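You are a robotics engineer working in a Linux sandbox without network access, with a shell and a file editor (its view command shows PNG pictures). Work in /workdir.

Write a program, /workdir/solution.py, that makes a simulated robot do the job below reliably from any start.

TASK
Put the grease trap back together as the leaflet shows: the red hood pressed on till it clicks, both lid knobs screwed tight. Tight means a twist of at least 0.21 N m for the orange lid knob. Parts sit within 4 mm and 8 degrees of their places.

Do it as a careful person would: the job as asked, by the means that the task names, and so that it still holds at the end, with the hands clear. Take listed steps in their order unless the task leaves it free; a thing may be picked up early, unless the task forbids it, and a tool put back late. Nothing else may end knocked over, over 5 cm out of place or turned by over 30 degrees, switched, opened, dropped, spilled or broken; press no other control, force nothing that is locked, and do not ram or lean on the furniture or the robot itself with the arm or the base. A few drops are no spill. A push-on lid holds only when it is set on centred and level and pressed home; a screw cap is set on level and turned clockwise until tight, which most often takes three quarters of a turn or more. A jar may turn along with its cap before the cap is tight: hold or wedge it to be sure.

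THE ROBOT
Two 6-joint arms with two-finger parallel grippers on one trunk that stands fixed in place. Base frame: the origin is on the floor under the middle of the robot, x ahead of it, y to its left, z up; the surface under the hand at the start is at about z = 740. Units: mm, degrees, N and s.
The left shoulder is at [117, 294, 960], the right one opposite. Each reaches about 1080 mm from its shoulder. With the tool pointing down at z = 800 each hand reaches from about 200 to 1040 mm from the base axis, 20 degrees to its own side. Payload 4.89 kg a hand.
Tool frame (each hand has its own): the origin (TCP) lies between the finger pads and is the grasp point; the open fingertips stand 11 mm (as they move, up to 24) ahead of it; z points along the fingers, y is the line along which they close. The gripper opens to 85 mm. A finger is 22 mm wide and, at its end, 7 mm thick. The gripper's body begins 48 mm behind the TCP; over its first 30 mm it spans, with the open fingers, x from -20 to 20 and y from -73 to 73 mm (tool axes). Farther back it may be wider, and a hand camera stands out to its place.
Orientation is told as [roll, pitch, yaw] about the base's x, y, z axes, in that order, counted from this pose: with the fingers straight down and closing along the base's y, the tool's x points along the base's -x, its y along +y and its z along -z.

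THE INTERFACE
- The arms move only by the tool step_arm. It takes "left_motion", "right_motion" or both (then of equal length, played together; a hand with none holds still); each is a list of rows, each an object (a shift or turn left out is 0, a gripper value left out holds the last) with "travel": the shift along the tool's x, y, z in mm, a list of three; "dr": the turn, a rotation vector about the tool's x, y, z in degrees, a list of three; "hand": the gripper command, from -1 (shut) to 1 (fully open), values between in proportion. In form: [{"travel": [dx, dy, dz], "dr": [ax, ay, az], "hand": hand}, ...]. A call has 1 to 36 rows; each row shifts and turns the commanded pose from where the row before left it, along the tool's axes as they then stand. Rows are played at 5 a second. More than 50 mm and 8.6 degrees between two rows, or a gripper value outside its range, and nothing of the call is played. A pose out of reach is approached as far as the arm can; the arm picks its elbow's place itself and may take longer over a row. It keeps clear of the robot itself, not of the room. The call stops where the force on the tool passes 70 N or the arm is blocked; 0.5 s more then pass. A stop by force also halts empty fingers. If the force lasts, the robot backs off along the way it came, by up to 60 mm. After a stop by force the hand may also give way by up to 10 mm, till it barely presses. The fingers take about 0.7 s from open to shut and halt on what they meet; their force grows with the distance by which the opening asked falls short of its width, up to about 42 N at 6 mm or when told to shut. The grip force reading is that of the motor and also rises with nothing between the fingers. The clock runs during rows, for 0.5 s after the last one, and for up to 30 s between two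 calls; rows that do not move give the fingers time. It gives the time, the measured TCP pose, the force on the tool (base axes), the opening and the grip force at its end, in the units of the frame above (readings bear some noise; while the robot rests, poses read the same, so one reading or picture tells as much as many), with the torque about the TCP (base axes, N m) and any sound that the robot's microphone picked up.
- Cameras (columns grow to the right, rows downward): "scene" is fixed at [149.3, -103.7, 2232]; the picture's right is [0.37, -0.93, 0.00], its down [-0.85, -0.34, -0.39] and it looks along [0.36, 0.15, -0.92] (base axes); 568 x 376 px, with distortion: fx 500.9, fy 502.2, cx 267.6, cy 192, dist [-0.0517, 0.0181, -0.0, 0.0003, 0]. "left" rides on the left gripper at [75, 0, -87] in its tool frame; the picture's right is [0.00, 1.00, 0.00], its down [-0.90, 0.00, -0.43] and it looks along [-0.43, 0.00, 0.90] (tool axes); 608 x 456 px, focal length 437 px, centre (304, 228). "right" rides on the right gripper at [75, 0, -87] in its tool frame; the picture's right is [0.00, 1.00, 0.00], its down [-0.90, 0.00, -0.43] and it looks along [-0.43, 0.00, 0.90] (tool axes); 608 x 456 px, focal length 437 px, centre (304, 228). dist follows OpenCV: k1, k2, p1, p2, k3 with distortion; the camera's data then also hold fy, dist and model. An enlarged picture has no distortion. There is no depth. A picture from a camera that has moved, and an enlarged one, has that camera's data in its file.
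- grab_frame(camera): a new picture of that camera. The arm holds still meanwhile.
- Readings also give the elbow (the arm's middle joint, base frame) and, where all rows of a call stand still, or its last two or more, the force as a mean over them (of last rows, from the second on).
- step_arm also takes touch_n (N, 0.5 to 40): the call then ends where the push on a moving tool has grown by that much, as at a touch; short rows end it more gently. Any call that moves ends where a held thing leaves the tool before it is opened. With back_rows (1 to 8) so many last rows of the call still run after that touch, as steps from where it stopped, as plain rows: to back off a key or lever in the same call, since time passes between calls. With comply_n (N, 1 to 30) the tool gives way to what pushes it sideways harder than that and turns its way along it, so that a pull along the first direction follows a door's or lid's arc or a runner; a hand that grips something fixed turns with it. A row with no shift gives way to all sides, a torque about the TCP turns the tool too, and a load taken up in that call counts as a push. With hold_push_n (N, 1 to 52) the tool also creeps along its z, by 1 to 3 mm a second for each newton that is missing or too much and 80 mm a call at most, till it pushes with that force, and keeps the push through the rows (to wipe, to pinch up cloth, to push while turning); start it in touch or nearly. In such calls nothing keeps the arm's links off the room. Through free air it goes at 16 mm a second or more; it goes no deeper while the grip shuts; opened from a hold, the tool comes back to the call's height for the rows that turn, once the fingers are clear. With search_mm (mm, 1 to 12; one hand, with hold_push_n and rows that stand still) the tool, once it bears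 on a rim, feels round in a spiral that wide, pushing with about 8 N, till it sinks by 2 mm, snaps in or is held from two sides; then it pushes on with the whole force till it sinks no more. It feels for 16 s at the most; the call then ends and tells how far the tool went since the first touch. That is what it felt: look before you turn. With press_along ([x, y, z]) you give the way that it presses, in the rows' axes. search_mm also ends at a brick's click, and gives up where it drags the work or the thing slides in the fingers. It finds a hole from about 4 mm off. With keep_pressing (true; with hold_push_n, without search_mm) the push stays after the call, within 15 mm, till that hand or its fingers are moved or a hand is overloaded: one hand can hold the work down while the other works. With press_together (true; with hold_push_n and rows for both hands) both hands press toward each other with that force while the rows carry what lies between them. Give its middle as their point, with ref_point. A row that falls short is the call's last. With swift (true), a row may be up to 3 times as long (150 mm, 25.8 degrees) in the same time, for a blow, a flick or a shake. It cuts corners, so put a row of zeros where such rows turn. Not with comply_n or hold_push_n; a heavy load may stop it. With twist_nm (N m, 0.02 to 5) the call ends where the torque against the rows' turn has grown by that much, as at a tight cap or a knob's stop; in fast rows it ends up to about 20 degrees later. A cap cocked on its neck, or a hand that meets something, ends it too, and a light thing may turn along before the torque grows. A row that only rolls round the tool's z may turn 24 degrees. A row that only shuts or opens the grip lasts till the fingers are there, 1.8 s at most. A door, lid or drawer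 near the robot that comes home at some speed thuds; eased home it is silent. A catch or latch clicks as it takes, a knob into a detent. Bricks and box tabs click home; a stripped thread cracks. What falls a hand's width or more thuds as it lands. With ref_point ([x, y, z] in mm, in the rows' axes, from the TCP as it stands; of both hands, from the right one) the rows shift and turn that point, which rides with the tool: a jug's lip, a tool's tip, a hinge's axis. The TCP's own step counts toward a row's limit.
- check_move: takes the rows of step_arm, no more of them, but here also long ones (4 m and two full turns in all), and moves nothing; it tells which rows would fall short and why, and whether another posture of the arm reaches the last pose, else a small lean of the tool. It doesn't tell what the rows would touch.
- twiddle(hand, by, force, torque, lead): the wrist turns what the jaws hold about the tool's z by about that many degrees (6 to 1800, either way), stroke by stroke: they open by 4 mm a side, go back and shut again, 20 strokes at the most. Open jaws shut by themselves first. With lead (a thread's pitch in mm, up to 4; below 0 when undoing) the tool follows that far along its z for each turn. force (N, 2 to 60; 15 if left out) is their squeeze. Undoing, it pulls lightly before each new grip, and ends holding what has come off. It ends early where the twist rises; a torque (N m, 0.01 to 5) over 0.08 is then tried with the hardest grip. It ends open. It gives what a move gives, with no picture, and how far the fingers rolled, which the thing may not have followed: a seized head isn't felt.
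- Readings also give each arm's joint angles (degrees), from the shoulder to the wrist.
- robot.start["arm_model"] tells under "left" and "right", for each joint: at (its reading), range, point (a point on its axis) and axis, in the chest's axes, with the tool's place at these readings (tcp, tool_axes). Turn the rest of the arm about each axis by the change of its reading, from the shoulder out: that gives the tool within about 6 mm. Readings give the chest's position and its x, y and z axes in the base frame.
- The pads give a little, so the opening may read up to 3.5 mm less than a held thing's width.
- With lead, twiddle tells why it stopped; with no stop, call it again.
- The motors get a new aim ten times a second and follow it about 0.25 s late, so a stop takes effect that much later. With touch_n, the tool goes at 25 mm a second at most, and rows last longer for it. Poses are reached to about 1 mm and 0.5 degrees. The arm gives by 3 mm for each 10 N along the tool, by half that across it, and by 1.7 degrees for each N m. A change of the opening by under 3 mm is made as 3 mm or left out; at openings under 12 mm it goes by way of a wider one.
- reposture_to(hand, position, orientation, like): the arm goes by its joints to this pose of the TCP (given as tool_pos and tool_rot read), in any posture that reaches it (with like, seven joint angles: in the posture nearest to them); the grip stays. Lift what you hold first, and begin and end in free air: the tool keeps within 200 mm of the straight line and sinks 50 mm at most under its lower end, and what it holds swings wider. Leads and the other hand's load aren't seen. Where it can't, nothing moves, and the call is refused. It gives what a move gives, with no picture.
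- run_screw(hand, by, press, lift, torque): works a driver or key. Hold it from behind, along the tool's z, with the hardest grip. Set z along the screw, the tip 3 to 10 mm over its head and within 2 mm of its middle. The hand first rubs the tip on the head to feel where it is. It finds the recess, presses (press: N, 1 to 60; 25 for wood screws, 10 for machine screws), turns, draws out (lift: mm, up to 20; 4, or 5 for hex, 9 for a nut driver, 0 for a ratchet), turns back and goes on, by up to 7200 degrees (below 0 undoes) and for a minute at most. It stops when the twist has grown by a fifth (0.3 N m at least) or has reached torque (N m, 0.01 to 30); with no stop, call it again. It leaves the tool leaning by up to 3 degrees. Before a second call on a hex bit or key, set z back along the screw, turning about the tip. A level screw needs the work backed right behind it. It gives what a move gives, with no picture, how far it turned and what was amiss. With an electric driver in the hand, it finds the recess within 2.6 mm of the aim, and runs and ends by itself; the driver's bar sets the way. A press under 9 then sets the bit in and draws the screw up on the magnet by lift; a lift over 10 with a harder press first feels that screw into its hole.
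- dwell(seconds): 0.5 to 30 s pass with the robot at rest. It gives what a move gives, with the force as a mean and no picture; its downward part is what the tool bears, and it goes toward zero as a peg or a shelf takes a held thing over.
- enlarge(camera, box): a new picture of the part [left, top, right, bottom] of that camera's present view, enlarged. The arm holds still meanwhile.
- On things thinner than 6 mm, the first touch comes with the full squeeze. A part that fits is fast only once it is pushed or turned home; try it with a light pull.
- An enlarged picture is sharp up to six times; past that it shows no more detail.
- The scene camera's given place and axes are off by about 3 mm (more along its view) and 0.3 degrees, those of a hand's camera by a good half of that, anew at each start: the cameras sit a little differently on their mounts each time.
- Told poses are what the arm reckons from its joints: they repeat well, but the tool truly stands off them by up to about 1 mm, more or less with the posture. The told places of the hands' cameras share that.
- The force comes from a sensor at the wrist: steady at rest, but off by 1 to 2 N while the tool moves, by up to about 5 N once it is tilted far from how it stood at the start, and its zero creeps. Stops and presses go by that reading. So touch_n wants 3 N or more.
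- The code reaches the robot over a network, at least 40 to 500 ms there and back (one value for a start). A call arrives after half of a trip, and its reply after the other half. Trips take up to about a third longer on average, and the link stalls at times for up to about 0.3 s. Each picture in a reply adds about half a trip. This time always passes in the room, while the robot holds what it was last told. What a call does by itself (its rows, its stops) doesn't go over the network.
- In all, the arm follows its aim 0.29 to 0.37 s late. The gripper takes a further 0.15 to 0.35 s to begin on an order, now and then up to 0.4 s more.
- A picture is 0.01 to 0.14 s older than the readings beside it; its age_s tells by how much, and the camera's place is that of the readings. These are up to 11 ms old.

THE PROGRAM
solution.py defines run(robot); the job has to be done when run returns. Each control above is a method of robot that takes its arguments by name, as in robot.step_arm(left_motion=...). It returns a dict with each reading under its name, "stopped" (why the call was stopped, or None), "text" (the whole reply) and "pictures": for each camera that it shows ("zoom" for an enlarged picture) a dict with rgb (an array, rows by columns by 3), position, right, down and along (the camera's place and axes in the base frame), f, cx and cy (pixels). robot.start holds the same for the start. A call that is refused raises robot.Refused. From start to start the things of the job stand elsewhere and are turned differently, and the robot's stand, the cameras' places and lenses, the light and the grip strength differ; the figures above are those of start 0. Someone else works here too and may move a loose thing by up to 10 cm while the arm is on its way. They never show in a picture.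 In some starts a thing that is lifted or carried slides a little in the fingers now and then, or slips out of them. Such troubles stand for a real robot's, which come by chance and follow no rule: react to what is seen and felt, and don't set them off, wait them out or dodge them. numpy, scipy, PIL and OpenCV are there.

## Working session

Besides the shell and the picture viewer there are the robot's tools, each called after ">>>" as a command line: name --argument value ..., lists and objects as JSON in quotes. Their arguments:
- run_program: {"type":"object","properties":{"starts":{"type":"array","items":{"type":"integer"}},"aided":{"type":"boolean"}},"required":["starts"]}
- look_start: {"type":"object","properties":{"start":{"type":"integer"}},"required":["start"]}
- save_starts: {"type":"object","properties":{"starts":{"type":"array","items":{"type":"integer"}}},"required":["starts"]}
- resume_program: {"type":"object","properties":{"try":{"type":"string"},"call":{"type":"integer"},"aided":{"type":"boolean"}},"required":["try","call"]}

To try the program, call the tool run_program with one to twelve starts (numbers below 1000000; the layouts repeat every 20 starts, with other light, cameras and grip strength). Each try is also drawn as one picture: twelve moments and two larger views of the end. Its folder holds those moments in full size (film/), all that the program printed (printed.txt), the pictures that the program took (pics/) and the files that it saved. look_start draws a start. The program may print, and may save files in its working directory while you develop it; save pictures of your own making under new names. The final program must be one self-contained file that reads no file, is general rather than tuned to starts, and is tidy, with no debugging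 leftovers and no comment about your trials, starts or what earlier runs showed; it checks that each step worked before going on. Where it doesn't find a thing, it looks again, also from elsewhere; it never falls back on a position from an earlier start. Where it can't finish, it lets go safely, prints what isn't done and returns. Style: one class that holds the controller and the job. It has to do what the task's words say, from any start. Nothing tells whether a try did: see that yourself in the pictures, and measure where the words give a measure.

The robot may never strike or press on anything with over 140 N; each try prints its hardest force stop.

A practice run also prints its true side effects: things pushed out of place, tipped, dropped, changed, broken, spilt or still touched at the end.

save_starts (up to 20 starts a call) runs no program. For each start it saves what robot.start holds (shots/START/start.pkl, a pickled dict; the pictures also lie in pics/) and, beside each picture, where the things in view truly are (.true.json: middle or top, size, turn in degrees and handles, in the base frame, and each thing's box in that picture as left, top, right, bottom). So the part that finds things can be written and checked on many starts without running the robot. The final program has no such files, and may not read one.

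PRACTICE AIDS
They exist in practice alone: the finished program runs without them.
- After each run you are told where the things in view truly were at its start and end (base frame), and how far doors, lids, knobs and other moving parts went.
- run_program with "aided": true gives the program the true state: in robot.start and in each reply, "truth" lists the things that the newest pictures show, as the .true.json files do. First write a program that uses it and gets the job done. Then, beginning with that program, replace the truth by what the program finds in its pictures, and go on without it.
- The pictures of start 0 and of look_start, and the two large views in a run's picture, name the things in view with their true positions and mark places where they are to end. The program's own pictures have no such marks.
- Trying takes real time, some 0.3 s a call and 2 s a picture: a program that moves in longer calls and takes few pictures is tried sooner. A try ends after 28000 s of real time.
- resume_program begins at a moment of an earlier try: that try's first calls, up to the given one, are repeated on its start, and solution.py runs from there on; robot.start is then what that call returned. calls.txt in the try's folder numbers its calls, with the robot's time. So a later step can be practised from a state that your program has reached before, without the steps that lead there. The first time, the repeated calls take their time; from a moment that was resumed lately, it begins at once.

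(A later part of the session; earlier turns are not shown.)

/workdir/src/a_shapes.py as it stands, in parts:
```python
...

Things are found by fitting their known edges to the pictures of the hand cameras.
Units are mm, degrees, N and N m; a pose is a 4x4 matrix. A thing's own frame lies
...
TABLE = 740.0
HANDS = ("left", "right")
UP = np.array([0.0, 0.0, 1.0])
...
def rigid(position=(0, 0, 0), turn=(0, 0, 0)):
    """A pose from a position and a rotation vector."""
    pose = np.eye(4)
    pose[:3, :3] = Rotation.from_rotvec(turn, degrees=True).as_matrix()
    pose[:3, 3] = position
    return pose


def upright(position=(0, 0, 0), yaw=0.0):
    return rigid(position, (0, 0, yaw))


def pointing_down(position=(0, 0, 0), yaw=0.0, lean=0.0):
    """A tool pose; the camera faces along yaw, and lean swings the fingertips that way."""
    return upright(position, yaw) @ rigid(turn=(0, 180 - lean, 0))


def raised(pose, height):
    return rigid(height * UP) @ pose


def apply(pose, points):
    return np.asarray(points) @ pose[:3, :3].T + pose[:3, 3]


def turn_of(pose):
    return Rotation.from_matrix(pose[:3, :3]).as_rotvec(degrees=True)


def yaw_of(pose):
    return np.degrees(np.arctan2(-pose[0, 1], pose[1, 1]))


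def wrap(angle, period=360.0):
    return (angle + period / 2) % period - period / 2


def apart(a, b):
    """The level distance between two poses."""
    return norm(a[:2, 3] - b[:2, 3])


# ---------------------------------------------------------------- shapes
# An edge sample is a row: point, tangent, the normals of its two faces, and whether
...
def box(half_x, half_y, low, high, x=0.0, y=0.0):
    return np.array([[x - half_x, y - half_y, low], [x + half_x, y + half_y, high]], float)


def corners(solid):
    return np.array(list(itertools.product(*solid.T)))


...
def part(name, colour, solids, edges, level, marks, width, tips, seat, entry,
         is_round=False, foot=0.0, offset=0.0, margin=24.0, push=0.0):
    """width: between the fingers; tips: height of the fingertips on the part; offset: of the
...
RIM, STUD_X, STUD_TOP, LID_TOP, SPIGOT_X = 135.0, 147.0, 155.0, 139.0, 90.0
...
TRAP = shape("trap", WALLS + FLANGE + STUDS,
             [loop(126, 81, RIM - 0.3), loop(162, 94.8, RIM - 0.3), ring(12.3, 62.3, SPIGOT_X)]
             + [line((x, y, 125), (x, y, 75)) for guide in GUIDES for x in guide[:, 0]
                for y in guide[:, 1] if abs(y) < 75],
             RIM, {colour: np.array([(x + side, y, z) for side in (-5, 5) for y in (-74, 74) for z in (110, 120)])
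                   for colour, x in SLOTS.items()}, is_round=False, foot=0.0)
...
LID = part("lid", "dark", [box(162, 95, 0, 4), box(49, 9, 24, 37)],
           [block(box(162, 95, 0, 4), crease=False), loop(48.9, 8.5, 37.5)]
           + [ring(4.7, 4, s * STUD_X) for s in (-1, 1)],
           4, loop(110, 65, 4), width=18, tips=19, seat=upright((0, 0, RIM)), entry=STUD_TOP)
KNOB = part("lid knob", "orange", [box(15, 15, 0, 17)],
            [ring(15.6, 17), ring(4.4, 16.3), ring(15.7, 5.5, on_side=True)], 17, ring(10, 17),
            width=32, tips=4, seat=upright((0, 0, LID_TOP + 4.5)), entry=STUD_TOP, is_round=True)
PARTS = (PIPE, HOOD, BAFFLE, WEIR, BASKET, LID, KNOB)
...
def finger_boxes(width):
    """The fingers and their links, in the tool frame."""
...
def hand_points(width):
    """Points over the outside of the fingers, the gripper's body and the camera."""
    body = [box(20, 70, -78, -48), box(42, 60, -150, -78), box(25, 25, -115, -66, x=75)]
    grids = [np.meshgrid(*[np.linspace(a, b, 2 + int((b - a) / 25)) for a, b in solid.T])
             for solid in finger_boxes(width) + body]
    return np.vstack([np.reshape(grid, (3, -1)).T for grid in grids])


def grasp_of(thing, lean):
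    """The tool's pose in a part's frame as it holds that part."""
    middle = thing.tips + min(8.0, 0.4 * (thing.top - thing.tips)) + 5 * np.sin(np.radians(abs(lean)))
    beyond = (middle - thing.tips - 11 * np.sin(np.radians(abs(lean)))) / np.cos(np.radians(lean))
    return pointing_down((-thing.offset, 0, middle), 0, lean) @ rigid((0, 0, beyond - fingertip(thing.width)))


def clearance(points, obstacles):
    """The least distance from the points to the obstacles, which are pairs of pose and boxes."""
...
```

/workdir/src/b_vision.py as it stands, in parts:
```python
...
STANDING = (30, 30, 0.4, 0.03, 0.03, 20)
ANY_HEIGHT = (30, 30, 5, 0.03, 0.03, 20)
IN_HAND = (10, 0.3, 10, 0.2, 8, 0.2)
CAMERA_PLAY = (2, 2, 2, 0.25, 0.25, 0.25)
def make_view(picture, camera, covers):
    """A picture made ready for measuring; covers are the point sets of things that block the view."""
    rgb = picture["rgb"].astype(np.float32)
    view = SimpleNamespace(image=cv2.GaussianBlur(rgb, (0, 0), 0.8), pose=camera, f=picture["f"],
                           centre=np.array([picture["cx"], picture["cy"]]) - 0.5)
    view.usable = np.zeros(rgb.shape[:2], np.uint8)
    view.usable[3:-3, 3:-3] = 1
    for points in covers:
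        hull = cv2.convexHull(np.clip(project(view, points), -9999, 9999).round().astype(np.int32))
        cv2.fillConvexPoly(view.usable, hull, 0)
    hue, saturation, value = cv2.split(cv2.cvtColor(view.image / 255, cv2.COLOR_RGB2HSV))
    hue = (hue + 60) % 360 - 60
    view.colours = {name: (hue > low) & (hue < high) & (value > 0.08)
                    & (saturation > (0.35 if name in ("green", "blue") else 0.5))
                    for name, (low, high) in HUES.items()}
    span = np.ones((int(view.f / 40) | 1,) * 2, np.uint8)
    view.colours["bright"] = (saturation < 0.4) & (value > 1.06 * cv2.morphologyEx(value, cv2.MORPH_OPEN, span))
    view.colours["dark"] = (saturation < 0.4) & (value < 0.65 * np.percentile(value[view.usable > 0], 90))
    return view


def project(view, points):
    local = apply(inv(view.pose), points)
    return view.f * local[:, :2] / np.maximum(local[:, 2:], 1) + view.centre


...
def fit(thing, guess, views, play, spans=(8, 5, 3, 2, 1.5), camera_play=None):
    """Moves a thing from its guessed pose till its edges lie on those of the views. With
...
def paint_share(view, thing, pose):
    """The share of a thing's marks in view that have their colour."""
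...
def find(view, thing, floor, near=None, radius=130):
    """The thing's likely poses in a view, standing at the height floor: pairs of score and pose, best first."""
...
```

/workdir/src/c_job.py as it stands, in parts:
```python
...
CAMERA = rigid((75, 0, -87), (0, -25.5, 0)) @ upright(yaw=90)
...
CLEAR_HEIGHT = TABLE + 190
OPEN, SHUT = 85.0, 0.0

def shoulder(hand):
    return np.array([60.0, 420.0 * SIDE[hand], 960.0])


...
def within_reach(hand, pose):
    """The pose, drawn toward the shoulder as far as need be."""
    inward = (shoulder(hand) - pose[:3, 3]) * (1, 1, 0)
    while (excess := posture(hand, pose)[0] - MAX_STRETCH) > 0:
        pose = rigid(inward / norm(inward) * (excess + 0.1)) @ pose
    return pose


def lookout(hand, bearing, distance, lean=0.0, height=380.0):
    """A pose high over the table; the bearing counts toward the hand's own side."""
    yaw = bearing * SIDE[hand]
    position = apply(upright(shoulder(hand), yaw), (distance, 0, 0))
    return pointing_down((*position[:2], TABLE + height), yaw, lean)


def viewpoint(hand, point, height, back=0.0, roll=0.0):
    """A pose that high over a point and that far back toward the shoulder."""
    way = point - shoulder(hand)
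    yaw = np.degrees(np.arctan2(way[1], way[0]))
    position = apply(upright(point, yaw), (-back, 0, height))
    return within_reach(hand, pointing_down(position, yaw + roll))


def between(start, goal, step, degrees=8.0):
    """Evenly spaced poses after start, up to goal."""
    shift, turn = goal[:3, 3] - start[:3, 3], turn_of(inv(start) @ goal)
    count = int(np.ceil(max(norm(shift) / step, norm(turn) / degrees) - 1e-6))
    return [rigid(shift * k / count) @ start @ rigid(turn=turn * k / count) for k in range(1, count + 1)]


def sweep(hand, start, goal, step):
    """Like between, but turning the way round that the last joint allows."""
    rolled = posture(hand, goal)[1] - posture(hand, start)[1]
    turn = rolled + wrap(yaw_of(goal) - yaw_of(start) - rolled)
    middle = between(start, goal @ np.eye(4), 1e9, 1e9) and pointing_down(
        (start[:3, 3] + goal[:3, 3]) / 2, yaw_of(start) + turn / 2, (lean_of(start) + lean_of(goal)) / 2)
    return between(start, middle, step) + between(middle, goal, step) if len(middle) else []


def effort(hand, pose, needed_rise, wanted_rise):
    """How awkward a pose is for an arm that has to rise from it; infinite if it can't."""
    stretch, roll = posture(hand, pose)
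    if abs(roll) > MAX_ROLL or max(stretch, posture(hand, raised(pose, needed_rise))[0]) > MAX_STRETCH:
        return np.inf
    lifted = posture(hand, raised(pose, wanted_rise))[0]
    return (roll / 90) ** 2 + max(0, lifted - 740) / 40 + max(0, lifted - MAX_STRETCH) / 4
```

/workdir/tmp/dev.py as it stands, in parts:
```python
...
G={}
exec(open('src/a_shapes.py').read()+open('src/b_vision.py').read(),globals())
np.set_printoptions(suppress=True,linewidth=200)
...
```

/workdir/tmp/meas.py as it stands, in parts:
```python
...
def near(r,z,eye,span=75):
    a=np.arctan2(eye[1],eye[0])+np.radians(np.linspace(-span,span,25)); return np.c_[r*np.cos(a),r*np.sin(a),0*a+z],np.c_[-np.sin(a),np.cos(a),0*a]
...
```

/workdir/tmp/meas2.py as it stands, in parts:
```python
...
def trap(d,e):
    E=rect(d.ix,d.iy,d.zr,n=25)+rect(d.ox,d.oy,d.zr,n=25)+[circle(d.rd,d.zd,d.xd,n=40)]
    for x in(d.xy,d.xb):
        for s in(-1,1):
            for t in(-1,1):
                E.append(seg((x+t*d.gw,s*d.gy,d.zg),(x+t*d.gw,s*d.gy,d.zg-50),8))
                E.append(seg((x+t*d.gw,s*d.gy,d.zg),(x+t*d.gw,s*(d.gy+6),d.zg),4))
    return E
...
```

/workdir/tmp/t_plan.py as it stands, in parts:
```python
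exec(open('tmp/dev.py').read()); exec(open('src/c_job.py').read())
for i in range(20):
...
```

```bash
cd /workdir; python3 - <<'E'
s=open('src/c_job.py').read()
old=s[s.index("    middle = between(start, goal @"):s.index("def effort")]
new='''    middle = pointing_down((start[:3, 3] + goal[:3, 3]) / 2, yaw_of(start) + turn / 2,
                           (lean_of(start) + lean_of(goal)) / 2)
    return between(start, middle, step) + between(middle, goal, step)


'''
s=s.replace(old,new)
open('src/c_arm.py','w').write(s)
a=open('src/a_shapes.py').read()
a=a.replace('''def wrap(angle''','''def lean_of(pose):
    return np.degrees(np.arcsin(pose[2, 0]))


def wrap(angle''')
open('src/a_shapes.py','w').write(a)
E
rm src/c_job.py
cat > src/d_job.py <<'E'


# ---------------------------------------------------------------- the job

ATTEMPTS = 6
FOUND, SURE = 0.5, 0.75
NUDGES = ((0, 0), (1.5, 0), (-1.5, 0), (0, 1.5), (0, -1.5), (3, 0), (-3, 0))
TIGHT, TIGHT_ENOUGH = 0.32, 0.26


class Trouble(Exception):
    """A step didn't work out."""


class GreaseTrapJob:
    def __init__(self, robot):
        self.robot = robot
        self.readings = robot.start
        self.aim = {hand: self.tool(hand) for hand in HANDS}
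        self.camera_shift = {}
        self.parked = set()
        self.hold = None
        self.trap = SimpleNamespace(thing=TRAP, pose=None, seat=None)
        self.items = [SimpleNamespace(thing=thing, pose=None, seat=None) for thing in PARTS + (KNOB,)]

    def run(self):
        try:
            self.persist(self.survey)
            for item in self.items:
                self.persist(self.install, item)
            print("The grease trap is back together.")
        except (Trouble, self.robot.Refused) as trouble:
            print(f"Stopped: {trouble}. Not done:", ", ".join(item.thing.name for item in self.loose()))
        for hand in HANDS:
            try:
                self.park(hand)
            except (Trouble, self.robot.Refused) as trouble:
                print(f"The {hand} hand is not parked: {trouble}")

    def persist(self, step, *arguments):
        """Does a step; after trouble, lets go safely and tries again."""
        for attempt in range(1, ATTEMPTS + 1):
            try:
                return step(*arguments)
            except Trouble as trouble:
                print(f"Trouble: {trouble}")
                self.put_back()
                if attempt == ATTEMPTS:
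                    raise

    # ------------------------------------------------------------ moving

    def tool(self, hand):
        pose = rigid(self.readings[f"{hand}_tool_pos"])
        pose[:3, :3] = Rotation.from_euler("xyz", self.readings[f"{hand}_tool_rot"], degrees=True).as_matrix()
        return pose @ pointing_down()

    def width(self, hand):
        return self.readings[f"{hand}_grip_width"]

    def step(self, hand, rows, **options):
        self.parked.discard(hand)
        self.readings = self.robot.step_arm(**{f"{hand}_motion": rows}, **options)
        return self.readings["stopped"]

    def follow(self, hand, path, opening=None, **guard):
        """Plays a path of poses, one a row. Tells whether a guard ended it early."""
        for first in range(0, len(path), 34):
            poses = path[first:first + 34]
            moves = [inv(a) @ b for a, b in zip([self.aim[hand]] + poses, poses)]
            rows = [{"travel": move[:3, 3].tolist(), "dr": turn_of(move).tolist()} for move in moves]
            if opening is not None:
                rows[0]["hand"] = 2 * opening / OPEN - 1
            stopped = self.step(hand, rows + [{}, {}] * (first + 34 >= len(path)), **guard)
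            self.track(hand, None if stopped else poses[-1])
            if self.hold and self.hold.hand == hand and not self.is_gripping():
                raise Trouble(f"the {self.hold.item.thing.name} left the fingers")
            if stopped and not guard:
                raise Trouble(stopped)
            if stopped:
                return True
        return False

    def track(self, hand, expected=None):
        """Keeps account of the commanded pose, round which the measured one scatters."""
        measured = self.tool(hand)
        if expected is not None:
            miss = inv(expected) @ measured
            if norm(miss[:3, 3]) < 1.8 and norm(turn_of(miss)) < 0.7:
                measured = expected @ rigid(0.3 * miss[:3, 3], 0.3 * turn_of(miss))
        self.aim[hand] = measured

    def move(self, hand, goal, step=25.0, opening=None, **guard):
        return self.follow(hand, between(self.aim[hand], goal, step), opening, **guard)

    def travel(self, hand, goal, opening=None):
        """Goes to the goal over the top of everything, the other hand being out of the way."""
        self.park(HANDS[hand == "left"])
        self.fly(hand, goal, opening)

    def fly(self, hand, goal, opening=None):
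        low = CLEAR_HEIGHT + (self.hold.drop if self.hold and self.hold.hand == hand else 25)
        start = self.aim[hand]
        up, over = (raised(pose, max(0.0, low - pose[2, 3])) for pose in (start, goal))
        path = [start]
        for pose in between(start, up, 30) + sweep(hand, up, over, 42) + between(over, goal, 30):
            path += between(path[-1], within_reach(hand, pose), 49, 8.5)
        self.follow(hand, path[1:], opening)

    def park(self, hand):
        if hand not in self.parked:
            self.fly(hand, lookout(hand, 40, 460), OPEN)
            self.parked.add(hand)

    def set_opening(self, hand, opening):
        self.step(hand, [{"hand": 2 * opening / OPEN - 1}])

    def is_gripping(self):
        return abs(self.width(self.hold.hand) - self.hold.item.thing.width) < 3.5

    # ------------------------------------------------------------ looking

    def look(self, hand):
        picture = self.robot.grab_frame(camera=hand)["pictures"][hand]
        camera = np.eye(4)
        camera[:3, :3] = np.array([picture["right"], picture["down"], picture["along"]]).T
        tool = camera @ inv(CAMERA)
        tool[:3, 3] = self.readings[f"{hand}_tool_pos"]
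        covers = [apply(tool, corners(solid)) for solid in finger_boxes(self.width(hand))]
        view = make_view(picture, tool @ CAMERA @ self.camera_shift.get(hand, np.eye(4)), covers)
        view.tool = tool
        return view

    def loose(self):
        return [item for item in self.items if item.seat is None]

    def lid_is_on(self):
        return any(item.thing is LID and item.seat is not None for item in self.items)

    def landmark(self):
        """What shows of the trap as it now is, and the pose of that in the trap."""
        if self.lid_is_on():
            return LID, LID.seat
        inside = [np.sort(apply(item.seat, solid), axis=0) for item in self.items if item.seat is not None
                  for solid in item.thing.solids]
        return SimpleNamespace(**{**vars(TRAP), "screens": np.array([*TRAP.screens, *inside])}), np.eye(4)

    def candidates(self, view, item, near=None):
        """Where the item may be in a view, as pairs of score and pose, best first."""
        thing, offset = self.landmark() if item is self.trap else (item.thing, raised(np.eye(4), item.thing.foot))
        found = find(view, thing, TABLE + offset[2, 3], near)
        if near is not None:
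            result = fit(thing, near @ offset if item is self.trap else near, [view], STANDING)
            found.append((1.05 * result.support * paint_share(view, thing, result.pose), result.pose))
        if item is self.trap:
            found = [(score, pose @ inv(offset)) for score, pose in found]
            if self.lid_is_on():
                found = [(score, nearest_way(pose, item.pose)) for score, pose in found]
        else:
            taken = [(other.pose, other.thing.solids) for other in self.loose()
                     if other is not item and other.pose is not None and other.thing is item.thing]
            taken.append((self.trap.pose, np.array([box(150, 85, 0, RIM)])))
            found = [(score, pose) for score, pose in found if clearance(raised(pose, 5)[None, :3, 3], taken) > 0]
        return sorted((pair for pair in found if pair[0] >= FOUND), key=lambda pair: -pair[0])

    def survey(self):
        """Looks over the table with both hands and finds the trap and every part."""
        views = []
        for hand in HANDS:
            for bearing in (-35, 5, 45):
                self.travel(hand, lookout(hand, bearing, 440, lean=10), OPEN)
                views.append(self.look(hand))
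        for item in [self.trap] + self.items:
            found = [pair for view in views for pair in self.candidates(view, item)]
            score, item.pose = max(found, key=lambda pair: pair[0], default=(0, None))
            if score < SURE:
                self.search(item)

    def inspect(self, item, near):
        """Looks for the item from above the given pose; tells whether it is there."""
        hand = min(HANDS, key=lambda hand: norm(near[:2, 3] - shoulder(hand)[:2]) + 100 * (hand in self.parked))
        size = norm(item.thing.solids[..., :2], axis=2).max()
        for roll in (0, 50, -50):
            height = near[2, 3] - TABLE + item.thing.top + 210 + 0.5 * size
            self.travel(hand, viewpoint(hand, np.r_[near[:2, 3], TABLE], height, 30, roll), OPEN)
            found = self.candidates(self.look(hand), item, near)
            if found and found[0][0] >= SURE - 0.1 * abs(roll) / 50:
                item.pose = found[0][1]
                return True
        return False

    def search(self, item):
        """Finds an item again: first where it was last seen, then all over the table."""
        if item.pose is not None and self.inspect(item, item.pose):
            return
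        for distance, lean in ((500, 18), (380, 0)):
            for hand in HANDS:
                for bearing in (-50, -15, 20, 55):
                    self.travel(hand, lookout(hand, bearing, distance, lean), OPEN)
                    for _, pose in self.candidates(self.look(hand), item)[:2]:
                        if self.inspect(item, pose):
                            return
        raise Trouble(f"the {item.thing.name} is nowhere to be seen")

    def calibrate(self, hand):
        """Finds how the camera truly sits on the hand, from views of the trap with the wrist turned."""
        views = []
        for back, height, roll in ((170, 350, 0), (0, 390, -115), (0, 390, 0), (0, 390, 115)):
            self.travel(hand, viewpoint(hand, self.trap.pose[:3, 3], height, back, roll), OPEN)
            views.append(self.look(hand))
        thing, offset = self.landmark()
        found = [pair for view in views for pair in self.candidates(view, self.trap, self.trap.pose)]
        _, pose = max(found, key=lambda pair: pair[0], default=(0, self.trap.pose))
        result = fit(thing, pose @ offset, views, STANDING, (12, 8, 5, 3, 2, 1.5), CAMERA_PLAY)
        if result.support < 0.6:
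            self.search(self.trap)
            raise Trouble("the trap was not where it had been seen")
        self.camera_shift[hand], self.trap.pose = result.shift, result.pose @ inv(offset)

    def sight_trap(self, view):
        """Brings the trap's pose up to date from a view."""
        thing, offset = self.landmark()
        result = fit(thing, self.trap.pose @ offset, [view], NEARLY_KNOWN)
        if result.support > 0.7:
            self.trap.pose = result.pose @ inv(offset)
        elif found := self.candidates(view, self.trap, self.trap.pose):
            self.trap.pose = found[0][1]
        else:
            self.trap.lost = True
            raise Trouble("the trap is not in view")

    # ------------------------------------------------------------ planning

    def obstacles(self, item):
        around = [(self.trap.pose, TRAP.solids)]
        for other in self.items:
            if other is not item:
                around.append((other.pose if other.seat is None else self.trap.pose @ other.seat, other.thing.solids))
        return around

    def seats(self, item):
        if item.thing is not KNOB:
            return [item.thing.seat]
        seats = [upright((side * STUD_X, 0, 0)) @ KNOB.seat for side in (-1, 1)]
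        return [seat for seat in seats
                if all(other.seat is None or apart(other.seat, seat) > 1 for other in self.items)]

    def best_turn(self, hand, item, pose, grasp, opening, needed_rise):
        """The cost and the turn of the best way round to have the hand on a part at that pose."""
        points, around = hand_points(opening), self.obstacles(item)
        best = (np.inf, 0)
        for turn in range(0, 360, 10 if item.thing.is_round else 180):
            tool = pose @ upright(yaw=turn) @ grasp
            cost = effort(hand, tool, needed_rise, CLEAR_HEIGHT - pose[2, 3])
            if cost < best[0]:
                room = clearance(apply(tool, points), around)
                best = min(best, (cost + (max(0.0, 14 - room) / 3 if room > 2 else np.inf), turn))
        return best

    def plan(self, item, hands=HANDS):
        """Chooses the hand, its lean and how it takes and sets the part."""
        thing, options = item.thing, []
        for hand, lean, seat in itertools.product(hands, range(0, 31, 6), self.seats(item)):
            grasp = grasp_of(thing, lean)
            take_cost, take_turn = self.best_turn(hand, item, item.pose, grasp, thing.width + thing.margin, 40)
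            set_cost, set_turn = self.best_turn(hand, item, self.trap.pose @ seat, grasp, thing.width + LET_GO,
                                                max(thing.entry, RIM) + 8 - seat[2, 3])
            cost = take_cost + set_cost + lean / 4 + 0.5 * (hand in self.parked) + 0.5 * (hand not in self.camera_shift)
            options.append(SimpleNamespace(cost=cost, item=item, hand=hand, grasp=grasp, drop=grasp[2, 3],
                                           source=item.pose @ upright(yaw=take_turn),
                                           seat=seat @ upright(yaw=set_turn)))
        best = min(options, key=lambda option: option.cost)
        if best.cost == np.inf:
            raise Trouble(f"no hand can bring the {thing.name} to its place")
        return best

    # ------------------------------------------------------------ handling

    def install(self, item):
        thing = item.thing
        plan = self.plan(item)
        hand = plan.hand
        if hand not in self.camera_shift:
            self.calibrate(hand)
        if thing is LID:
            self.travel(hand, viewpoint(hand, self.trap.pose[:3, 3], 390), OPEN)
            self.sight_trap(self.look(hand))
        self.approach(plan)
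        self.take(plan)
        self.insert(plan)
        if thing.push:
            self.press(plan)
        if thing is KNOB:
            self.screw(plan)
        self.let_go()
        self.check(plan)

    def approach(self, plan):
        """Brings the open hand down to just over the part, looking on the way whether it is still there."""
        item, hand, thing = plan.item, plan.hand, plan.item.thing
        for rise in (CLEAR_HEIGHT + 25 - plan.source[2, 3] - plan.drop, thing.top - thing.tips + 15):
            goal = within_reach(hand, raised(plan.source @ plan.grasp, rise))
            if rise > 60:
                self.travel(hand, goal, OPEN)
            else:
                self.move(hand, goal, opening=thing.width + thing.margin)
            found = self.candidates(self.look(hand), item, plan.source)
            if found:
                item.pose = found[0][1]
            if not found or apart(item.pose, plan.source) > 12:
                self.search(item)
                raise Trouble(f"the {thing.name} is not where it was")
            plan.source = nearest_way(item.pose, plan.source, thing.is_round)

    def take(self, plan):
        hand, thing = plan.hand, plan.item.thing
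        goal = plan.source @ plan.grasp
        above = raised(goal, thing.top - thing.tips + 8)
        self.follow(hand, arrival(self.aim[hand], above))
        if self.move(hand, goal, 5, touch_n=6):
            self.move(hand, above)
            raise Trouble(f"the fingers met something on the way down to the {thing.name}")
        self.set_opening(hand, SHUT)
        self.hold = plan
        if not self.is_gripping():
            raise Trouble(f"the fingers did not close on the {thing.name}")
        view = self.look(hand)
        plan.held = centred(inv(view.tool) @ plan.source)
        plan.seen = self.seen_in_hand(view, plan.held)
        plan.taken_at = view.tool

    def seen_in_hand(self, view, guess):
        """The held part's pose in the tool frame as the camera sees it."""
        result = fit(self.hold.item.thing, view.tool @ guess, [view], IN_HAND, (24, 16, 10, 6, 3, 2))
        return inv(view.tool) @ result.pose

    def line_up(self, plan):
        """Measures the trap and the held part from above the seat; gives the tool's pose at the seat."""
        hand, thing = plan.hand, plan.item.thing
        seated = self.trap.pose @ plan.seat @ inv(plan.held)
        self.travel(hand, within_reach(hand, raised(seated, max(CLEAR_HEIGHT + plan.drop, TABLE + 270) - seated[2, 3])))
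        view = self.look(hand)
        seen = self.seen_in_hand(view, plan.seen)
        slid = seen @ inv(plan.seen)
        if norm(seen[:3, 3] - plan.seen[:3, 3]) > 1.0:
            plan.held, plan.seen = centred(slid @ plan.held), seen
        if thing is not LID:
            hide(view, [apply(view.tool @ plan.held, corners(solid + [[-2], [2]])) for solid in thing.solids])
            self.sight_trap(view)
        return self.trap.pose @ plan.seat @ inv(plan.held)

    def insert(self, plan):
        """Lowers the part till it touches; if that is short of its seat, tries again a little aside."""
        hand, thing = plan.hand, plan.item.thing
        way_in = thing.entry - plan.seat[2, 3]
        for nudge in NUDGES:
            seated = rigid((self.trap.pose @ plan.seat)[:3, :2] @ nudge) @ self.line_up(plan)
            self.travel(hand, raised(seated, max(thing.entry, RIM) + 8 - plan.seat[2, 3]) @ upright(yaw=3))
            self.follow(hand, arrival(self.aim[hand], raised(seated, max(thing.entry, RIM) + 8 - plan.seat[2, 3])))
            stages = [(way_in + 4, 5), (max(way_in - 9, 4), 1.2), (4, 5), (-5, 1.2)]
            path = [self.aim[hand]]
            for height, step in stages:
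                path += between(path[-1], raised(seated, height), step)
            touched = self.follow(hand, path[1:], touch_n=4)
            short = self.tool(hand)[2, 3] - seated[2, 3]
            if touched and short < (way_in - 3 if thing.push else 3):
                plan.seated = seated
                return
            print(f"The {thing.name} stopped {short:.0f} mm short of its seat.")
        raise Trouble(f"the {thing.name} does not go in")

    def press(self, plan):
        hand, thing = plan.hand, plan.item.thing
        down = self.tool(hand)[:3, :3].T @ -UP
        self.step(hand, [{}] * 8, hold_push_n=thing.push, press_along=down.tolist())
        self.track(hand)

    def screw(self, plan):
        pass

    def let_go(self):
        hand, thing = self.hold.hand, self.hold.item.thing
        self.hold = None
        self.set_opening(hand, thing.width + LET_GO)
        self.track(hand)
        self.move(hand, raised(self.aim[hand], thing.top - thing.tips + 12), 10)

    def put_back(self):
        """Sets a held part down where it was taken; a hand that has lost it just opens."""
        if self.hold is None:
            return
        plan, hand = self.hold, self.hold.hand
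        try:
            if self.is_gripping():
                self.travel(hand, raised(plan.taken_at, 40))
                self.move(hand, raised(plan.taken_at, -3), 3, touch_n=4)
        finally:
            self.let_go()

    def check(self, plan):
        plan.item.seat = plan.seat


def run(robot):
    GreaseTrapJob(robot).run()
E
python3 - <<'E'
a=open('/workdir/src/a_shapes.py').read()
a=a.replace('''# ---------------------------------------------------------------- shapes''','''def nearest_way(pose, like, is_round=False):
    """The pose of a thing that is alike both ways round, or all round, turned to be nearest to like."""
    turn = yaw_of(like) - yaw_of(pose)
    return pose @ upright(yaw=turn if is_round else turn - wrap(turn, 180))


def centred(held):
    """A part's pose in the tool frame once the pads have closed on it."""
    pitch = np.degrees(np.arctan2(held[0, 2], held[2, 2]))
    return rigid(held[:3, 3] * (1, 0, 1), (0, pitch, 0))


# ---------------------------------------------------------------- shapes''',1).replace('\n\n\n\ndef nearest','\n\n\ndef nearest')
open('/workdir/src/a_shapes.py','w').write(a)
b=open('/workdir/src/b_vision.py').read()
b=b.replace('''    for points in covers:
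        hull = cv2.convexHull(np.clip(project(view, points), -9999, 9999).round().astype(np.int32))
        cv2.fillConvexPoly(view.usable, hull, 0)
''','''    hide(view, covers)
''').replace('''def project(view''','''def hide(view, covers):
    for points in covers:
        hull = cv2.convexHull(np.clip(project(view, points), -9999, 9999).round().astype(np.int32))
        cv2.fillConvexPoly(view.usable, hull, 0)


def project(view''').replace("ANY_HEIGHT =","NEARLY_KNOWN = (3, 3, 0.4, 0.03, 0.03, 1.5)\nANY_HEIGHT =")
open('/workdir/src/b_vision.py','w').write(b)
c=open('/workdir/src/c_arm.py').read()
c=c.replace("OPEN, SHUT = 85.0, 0.0","OPEN, SHUT, LET_GO = 85.0, 0.0, 12.0").replace('''def effort(''','''def arrival(start, goal):
    """A path that ends with a turn of the wrist, whose last joint ignores very small orders."""
    aside = upright(goal[:3, 3], 3) @ rigid(-goal[:3, 3]) @ goal
    return between(start, aside, 20) + between(aside, goal, 20, 1.5)


def effort(''')
open('/workdir/src/c_arm.py','w').write(c)
E
cat > src/z_dev.py <<'E'


import pickle, time, traceback
TN={'trap':'steel grease trap','standpipe':'white standpipe','hood':'red pipe hood','blue baffle':'blue baffle','yellow weir plate':'yellow weir plate','basket':'green strainer basket','lid':'grey trap lid','lid knob':'orange lid knob'}
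np.set_printoptions(suppress=True,precision=1,linewidth=200)
_print=print
def log(*a): _print(*a,file=open('log.txt','a'))
def print(*a): log('PRINT',*a); _print(*a)
def six(T): return np.r_[T[:3,3],turn_of(T)]
class Spy:
    def __init__(s,r): s.r=r; s.start=r.start; s.Refused=r.Refused; s.n=0; s.truth=None
    def __getattr__(s,k):
        def f(**a):
            s.n+=1; o=getattr(s.r,k)(**a); s.truth=o.get('truth') or s.truth
            if k not in('grab_frame','enlarge'):
                h='left' if 'left_motion' in a or a.get('hand')=='left' else 'right'
                ex=[l[:90] for l in o['text'].split('\n') if not l.startswith(('left','right','time','chest'))]
                log('   #%d'%s.n,o['time_s'],h[0],len(a.get(h+'_motion',[])),{x:y for x,y in a.items() if 'motion' not in x and x not in('press_along','ref_point')},o[h+'_tool_pos'],o[h+'_tool_rot'],'F',o[h+'_force'],o[h+'_wrist_torque'],'w',o[h+'_grip_width'],*ex)
            return o
        return f
class Dev(GreaseTrapJob):
    nv=0; tag=''
    def look(s,hand):
        v=super().look(hand); s.nv+=1
        log('   view',s.nv,s.tag,hand)
        return v
    def true(s,name,near):
        T=s.robot.truth or []
        if isinstance(T,dict): T=T.get('things',[])
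        T=[t for t in T if t['name']==TN[name]]
        if not T: return None
        t=min(T,key=lambda t:norm(np.array(t['centre'][:2])-near[:2,3])); return (t['centre'],t['yaw'],t['tilt'],t['foot_top_z'])
    def survey(s):
        super().survey()
        for it in [s.trap]+s.items: log('survey',it.thing.name,it.pose[:3,3],round(yaw_of(it.pose),1))
    def candidates(s,view,item,near=None):
        f=super().candidates(view,item,near)
        if f or near is not None: log('   cand',item.thing.name,[(round(float(a),2),*p[:2,3].round(1).tolist(),round(float(yaw_of(p)),1)) for a,p in f[:3]])
        return f
    def calibrate(s,hand):
        super().calibrate(hand); log('calib',hand,six(s.camera_shift[hand]).round(2).tolist(),s.trap.pose[:3,3],round(yaw_of(s.trap.pose),2))
    def sight_trap(s,view):
        th,off=s.landmark(); r=fit(th,s.trap.pose@off,[view],NEARLY_KNOWN); old=s.trap.pose
        super().sight_trap(view); log('trap',round(r.support,2),s.trap.pose[:3,3],round(yaw_of(s.trap.pose),2),'change',six(inv(old)@s.trap.pose).round(2).tolist())
    def plan(s,item,*a):
        p=super().plan(item,*a); log('PLAN',item.thing.name,p.hand,'lean',round(lean_of(p.grasp)),'cost',round(p.cost,1),'yaws',round(yaw_of(p.source)),round(yaw_of(s.trap.pose@p.seat))); return p
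    def seen_in_hand(s,view,guess):
        o=super().seen_in_hand(view,guess); r=fit(s.hold.item.thing,view.tool@o,[view],IN_HAND,(1.5,))
        log('inhand',round(r.support,2),'vs held',six(inv(s.hold.held)@o).round(2).tolist(),'believed',(view.tool@s.hold.held)[:3,3],s.true(s.hold.item.thing.name,view.tool)); return o
    def insert(s,plan):
        super().insert(plan); log('inserted short',round(s.tool(plan.hand)[2,3]-plan.seated[2,3],1),'off',(s.tool(plan.hand)-plan.seated)[:2,3])
class Rec(Dev):
    def look(s,hand):
        real=s.robot.r.grab_frame; box_={}
        g=Spy.__getattr__(s.robot,'grab_frame')
        def grab(**a): o=g(**a); box_['p']=o['pictures'][hand]; return o
        s.robot.grab_frame=grab
        v=super().look(hand); del s.robot.grab_frame
        st=[f.name for f in traceback.extract_stack()][-4:-1]
        p=box_['p']; h=s.hold
        pickle.dump(dict(png=cv2.imencode('.png',p['rgb'])[1],f=p['f'],cx=p['cx'],cy=p['cy'],pose=v.pose,tool=v.tool,width=s.width(hand),hand=hand,stack=st,trap=s.trap.pose,
            items=[(i.thing.name,i.pose,i.seat) for i in s.items],hold=h and (h.item.thing.name,getattr(h,'held',None),h.source),truth=s.robot.truth),open('v%03d.pkl'%s.nv,'wb'))
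        return v
EXTRA=None
def run(robot):
    (EXTRA or Rec)(Spy(robot)).run()
E
cat > build.sh <<'E'
#!/bin/bash
cd /workdir
cat src/a_shapes.py src/b_vision.py src/c_arm.py src/d_job.py > solution.py
[ "$1" = dev ] && cat src/z_dev.py >> solution.py
[ -n "$2" ] && cat "$2" >> solution.py
python3 -c "import ast;ast.parse(open('solution.py').read())" && wc -l solution.py
E
chmod +x build.sh
cat > tmp/x1.py <<'E'
class EXTRA(Rec):
    def press(s,plan):
        h=plan.hand; down=s.tool(h)[:3,:3].T@-UP
        for F in (4,8,12,18,25,32,40): s.step(h,[{}]*5,hold_push_n=F,press_along=down.tolist())
        s.track(h); s.look(h)
    def screw(s,plan):
        h=plan.hand
        if s.items[-1] is plan.item: return
        s.readings=s.robot.twiddle(hand=h,by=1100,force=30,torque=.1,lead=1.25); s.track(h)
        s.hold=None
        s.readings=s.robot.dwell(seconds=.5)
        s.hold=plan; s.set_opening(h,0)
    def check(s,plan):
        h=plan.hand; s.move(h,raised(s.aim[h],60)); s.look(h); plan.item.seat=plan.seat
        log('TRUE',s.true(plan.item.thing.name,s.tool(h)),s.true('trap',s.tool(h)))
E
./build.sh dev tmp/x1.py
```

```text
995 solution.py
```

>>> run_program --starts '[3]' --aided true

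```text
start 3: the program ran to its end; ended at 180 s after 83 calls; force stops 0; side effects: none; picture: runs/012_start3/film.png
truly, at the start (base frame, mm): steel grease trap middle [656.0, 6.0, 817.0], turned -93.0 degrees; yellow weir plate middle [667.0, 327.0, 800.0], turned -96.0 degrees; blue baffle middle [662.0, 278.0, 809.0], turned -96.0 degrees; green strainer basket middle [819.0, 398.0, 792.0], turned -169.0 degrees; white standpipe middle [493.0, 232.0, 769.0], turned -81.0 degrees; grey trap lid middle [623.0, -279.0, 759.0], turned 3.0 degrees; red pipe hood middle [564.0, 443.0, 753.0], turned -17.0 degrees; orange lid knob middle [464.0, 134.0, 748.0], turned -139.0 degrees; orange lid knob middle [526.0, -441.0, 748.0], turned -107.0 degrees; baffle stand middle [664.0, 302.0, 756.0], turned -96.0 degrees; blue stacking post middle [620.0, 630.0, 775.0], turned -90.0 degrees; blue stacking post middle [690.0, 630.0, 775.0], turned -90.0 degrees; yellow divider middle [615.0, 696.0, 776.0], turned 0.0 degrees; yellow divider middle [615.0, 732.0, 776.0], turned 0.0 degrees
truly, at the end (base frame, mm): steel grease trap middle [656.0, 6.0, 817.0], turned -93.0 degrees; yellow weir plate middle [667.0, 327.0, 800.0], turned -96.0 degrees; blue baffle middle [662.0, 278.0, 809.0], turned -96.0 degrees; green strainer basket middle [819.0, 398.0, 792.0], turned -169.0 degrees; white standpipe middle [652.0, -84.0, 813.0], turned -44.0 degrees; grey trap lid middle [623.0, -279.0, 759.0], turned 3.0 degrees; red pipe hood middle [652.0, -84.0, 845.0], turned -127.0 degrees; orange lid knob middle [464.0, 134.0, 748.0], turned -139.0 degrees; orange lid knob middle [526.0, -441.0, 748.0], turned -107.0 degrees; yellow divider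 middle [615.0, 732.0, 776.0], turned 0.0 degrees; yellow divider middle [615.0, 696.0, 776.0], turned 0.0 degrees; red clip middle [550.0, 625.0, 752.0], turned -90.0 degrees; yellow divider middle [615.0, 768.0, 776.0], turned 0.0 degrees; blue stacking post middle [620.0, 630.0, 775.0], turned -90.0 degrees; divider stand middle [615.0, 750.0, 753.0], turned -90.0 degrees
Trouble: no hand can bring the blue baffle to its place
Trouble: no hand can bring the blue baffle to its place
Trouble: no hand can bring the blue baffle to its place
Trouble: no hand can bring the blue baffle to its place
Trouble: no hand can bring the blue baffle to its place
Trouble: no hand can bring the blue baffle to its place
Stopped: no hand can bring the blue baffle to its place. Not done: blue baffle, yellow weir plate, basket, lid, lid knob, lid knob
```

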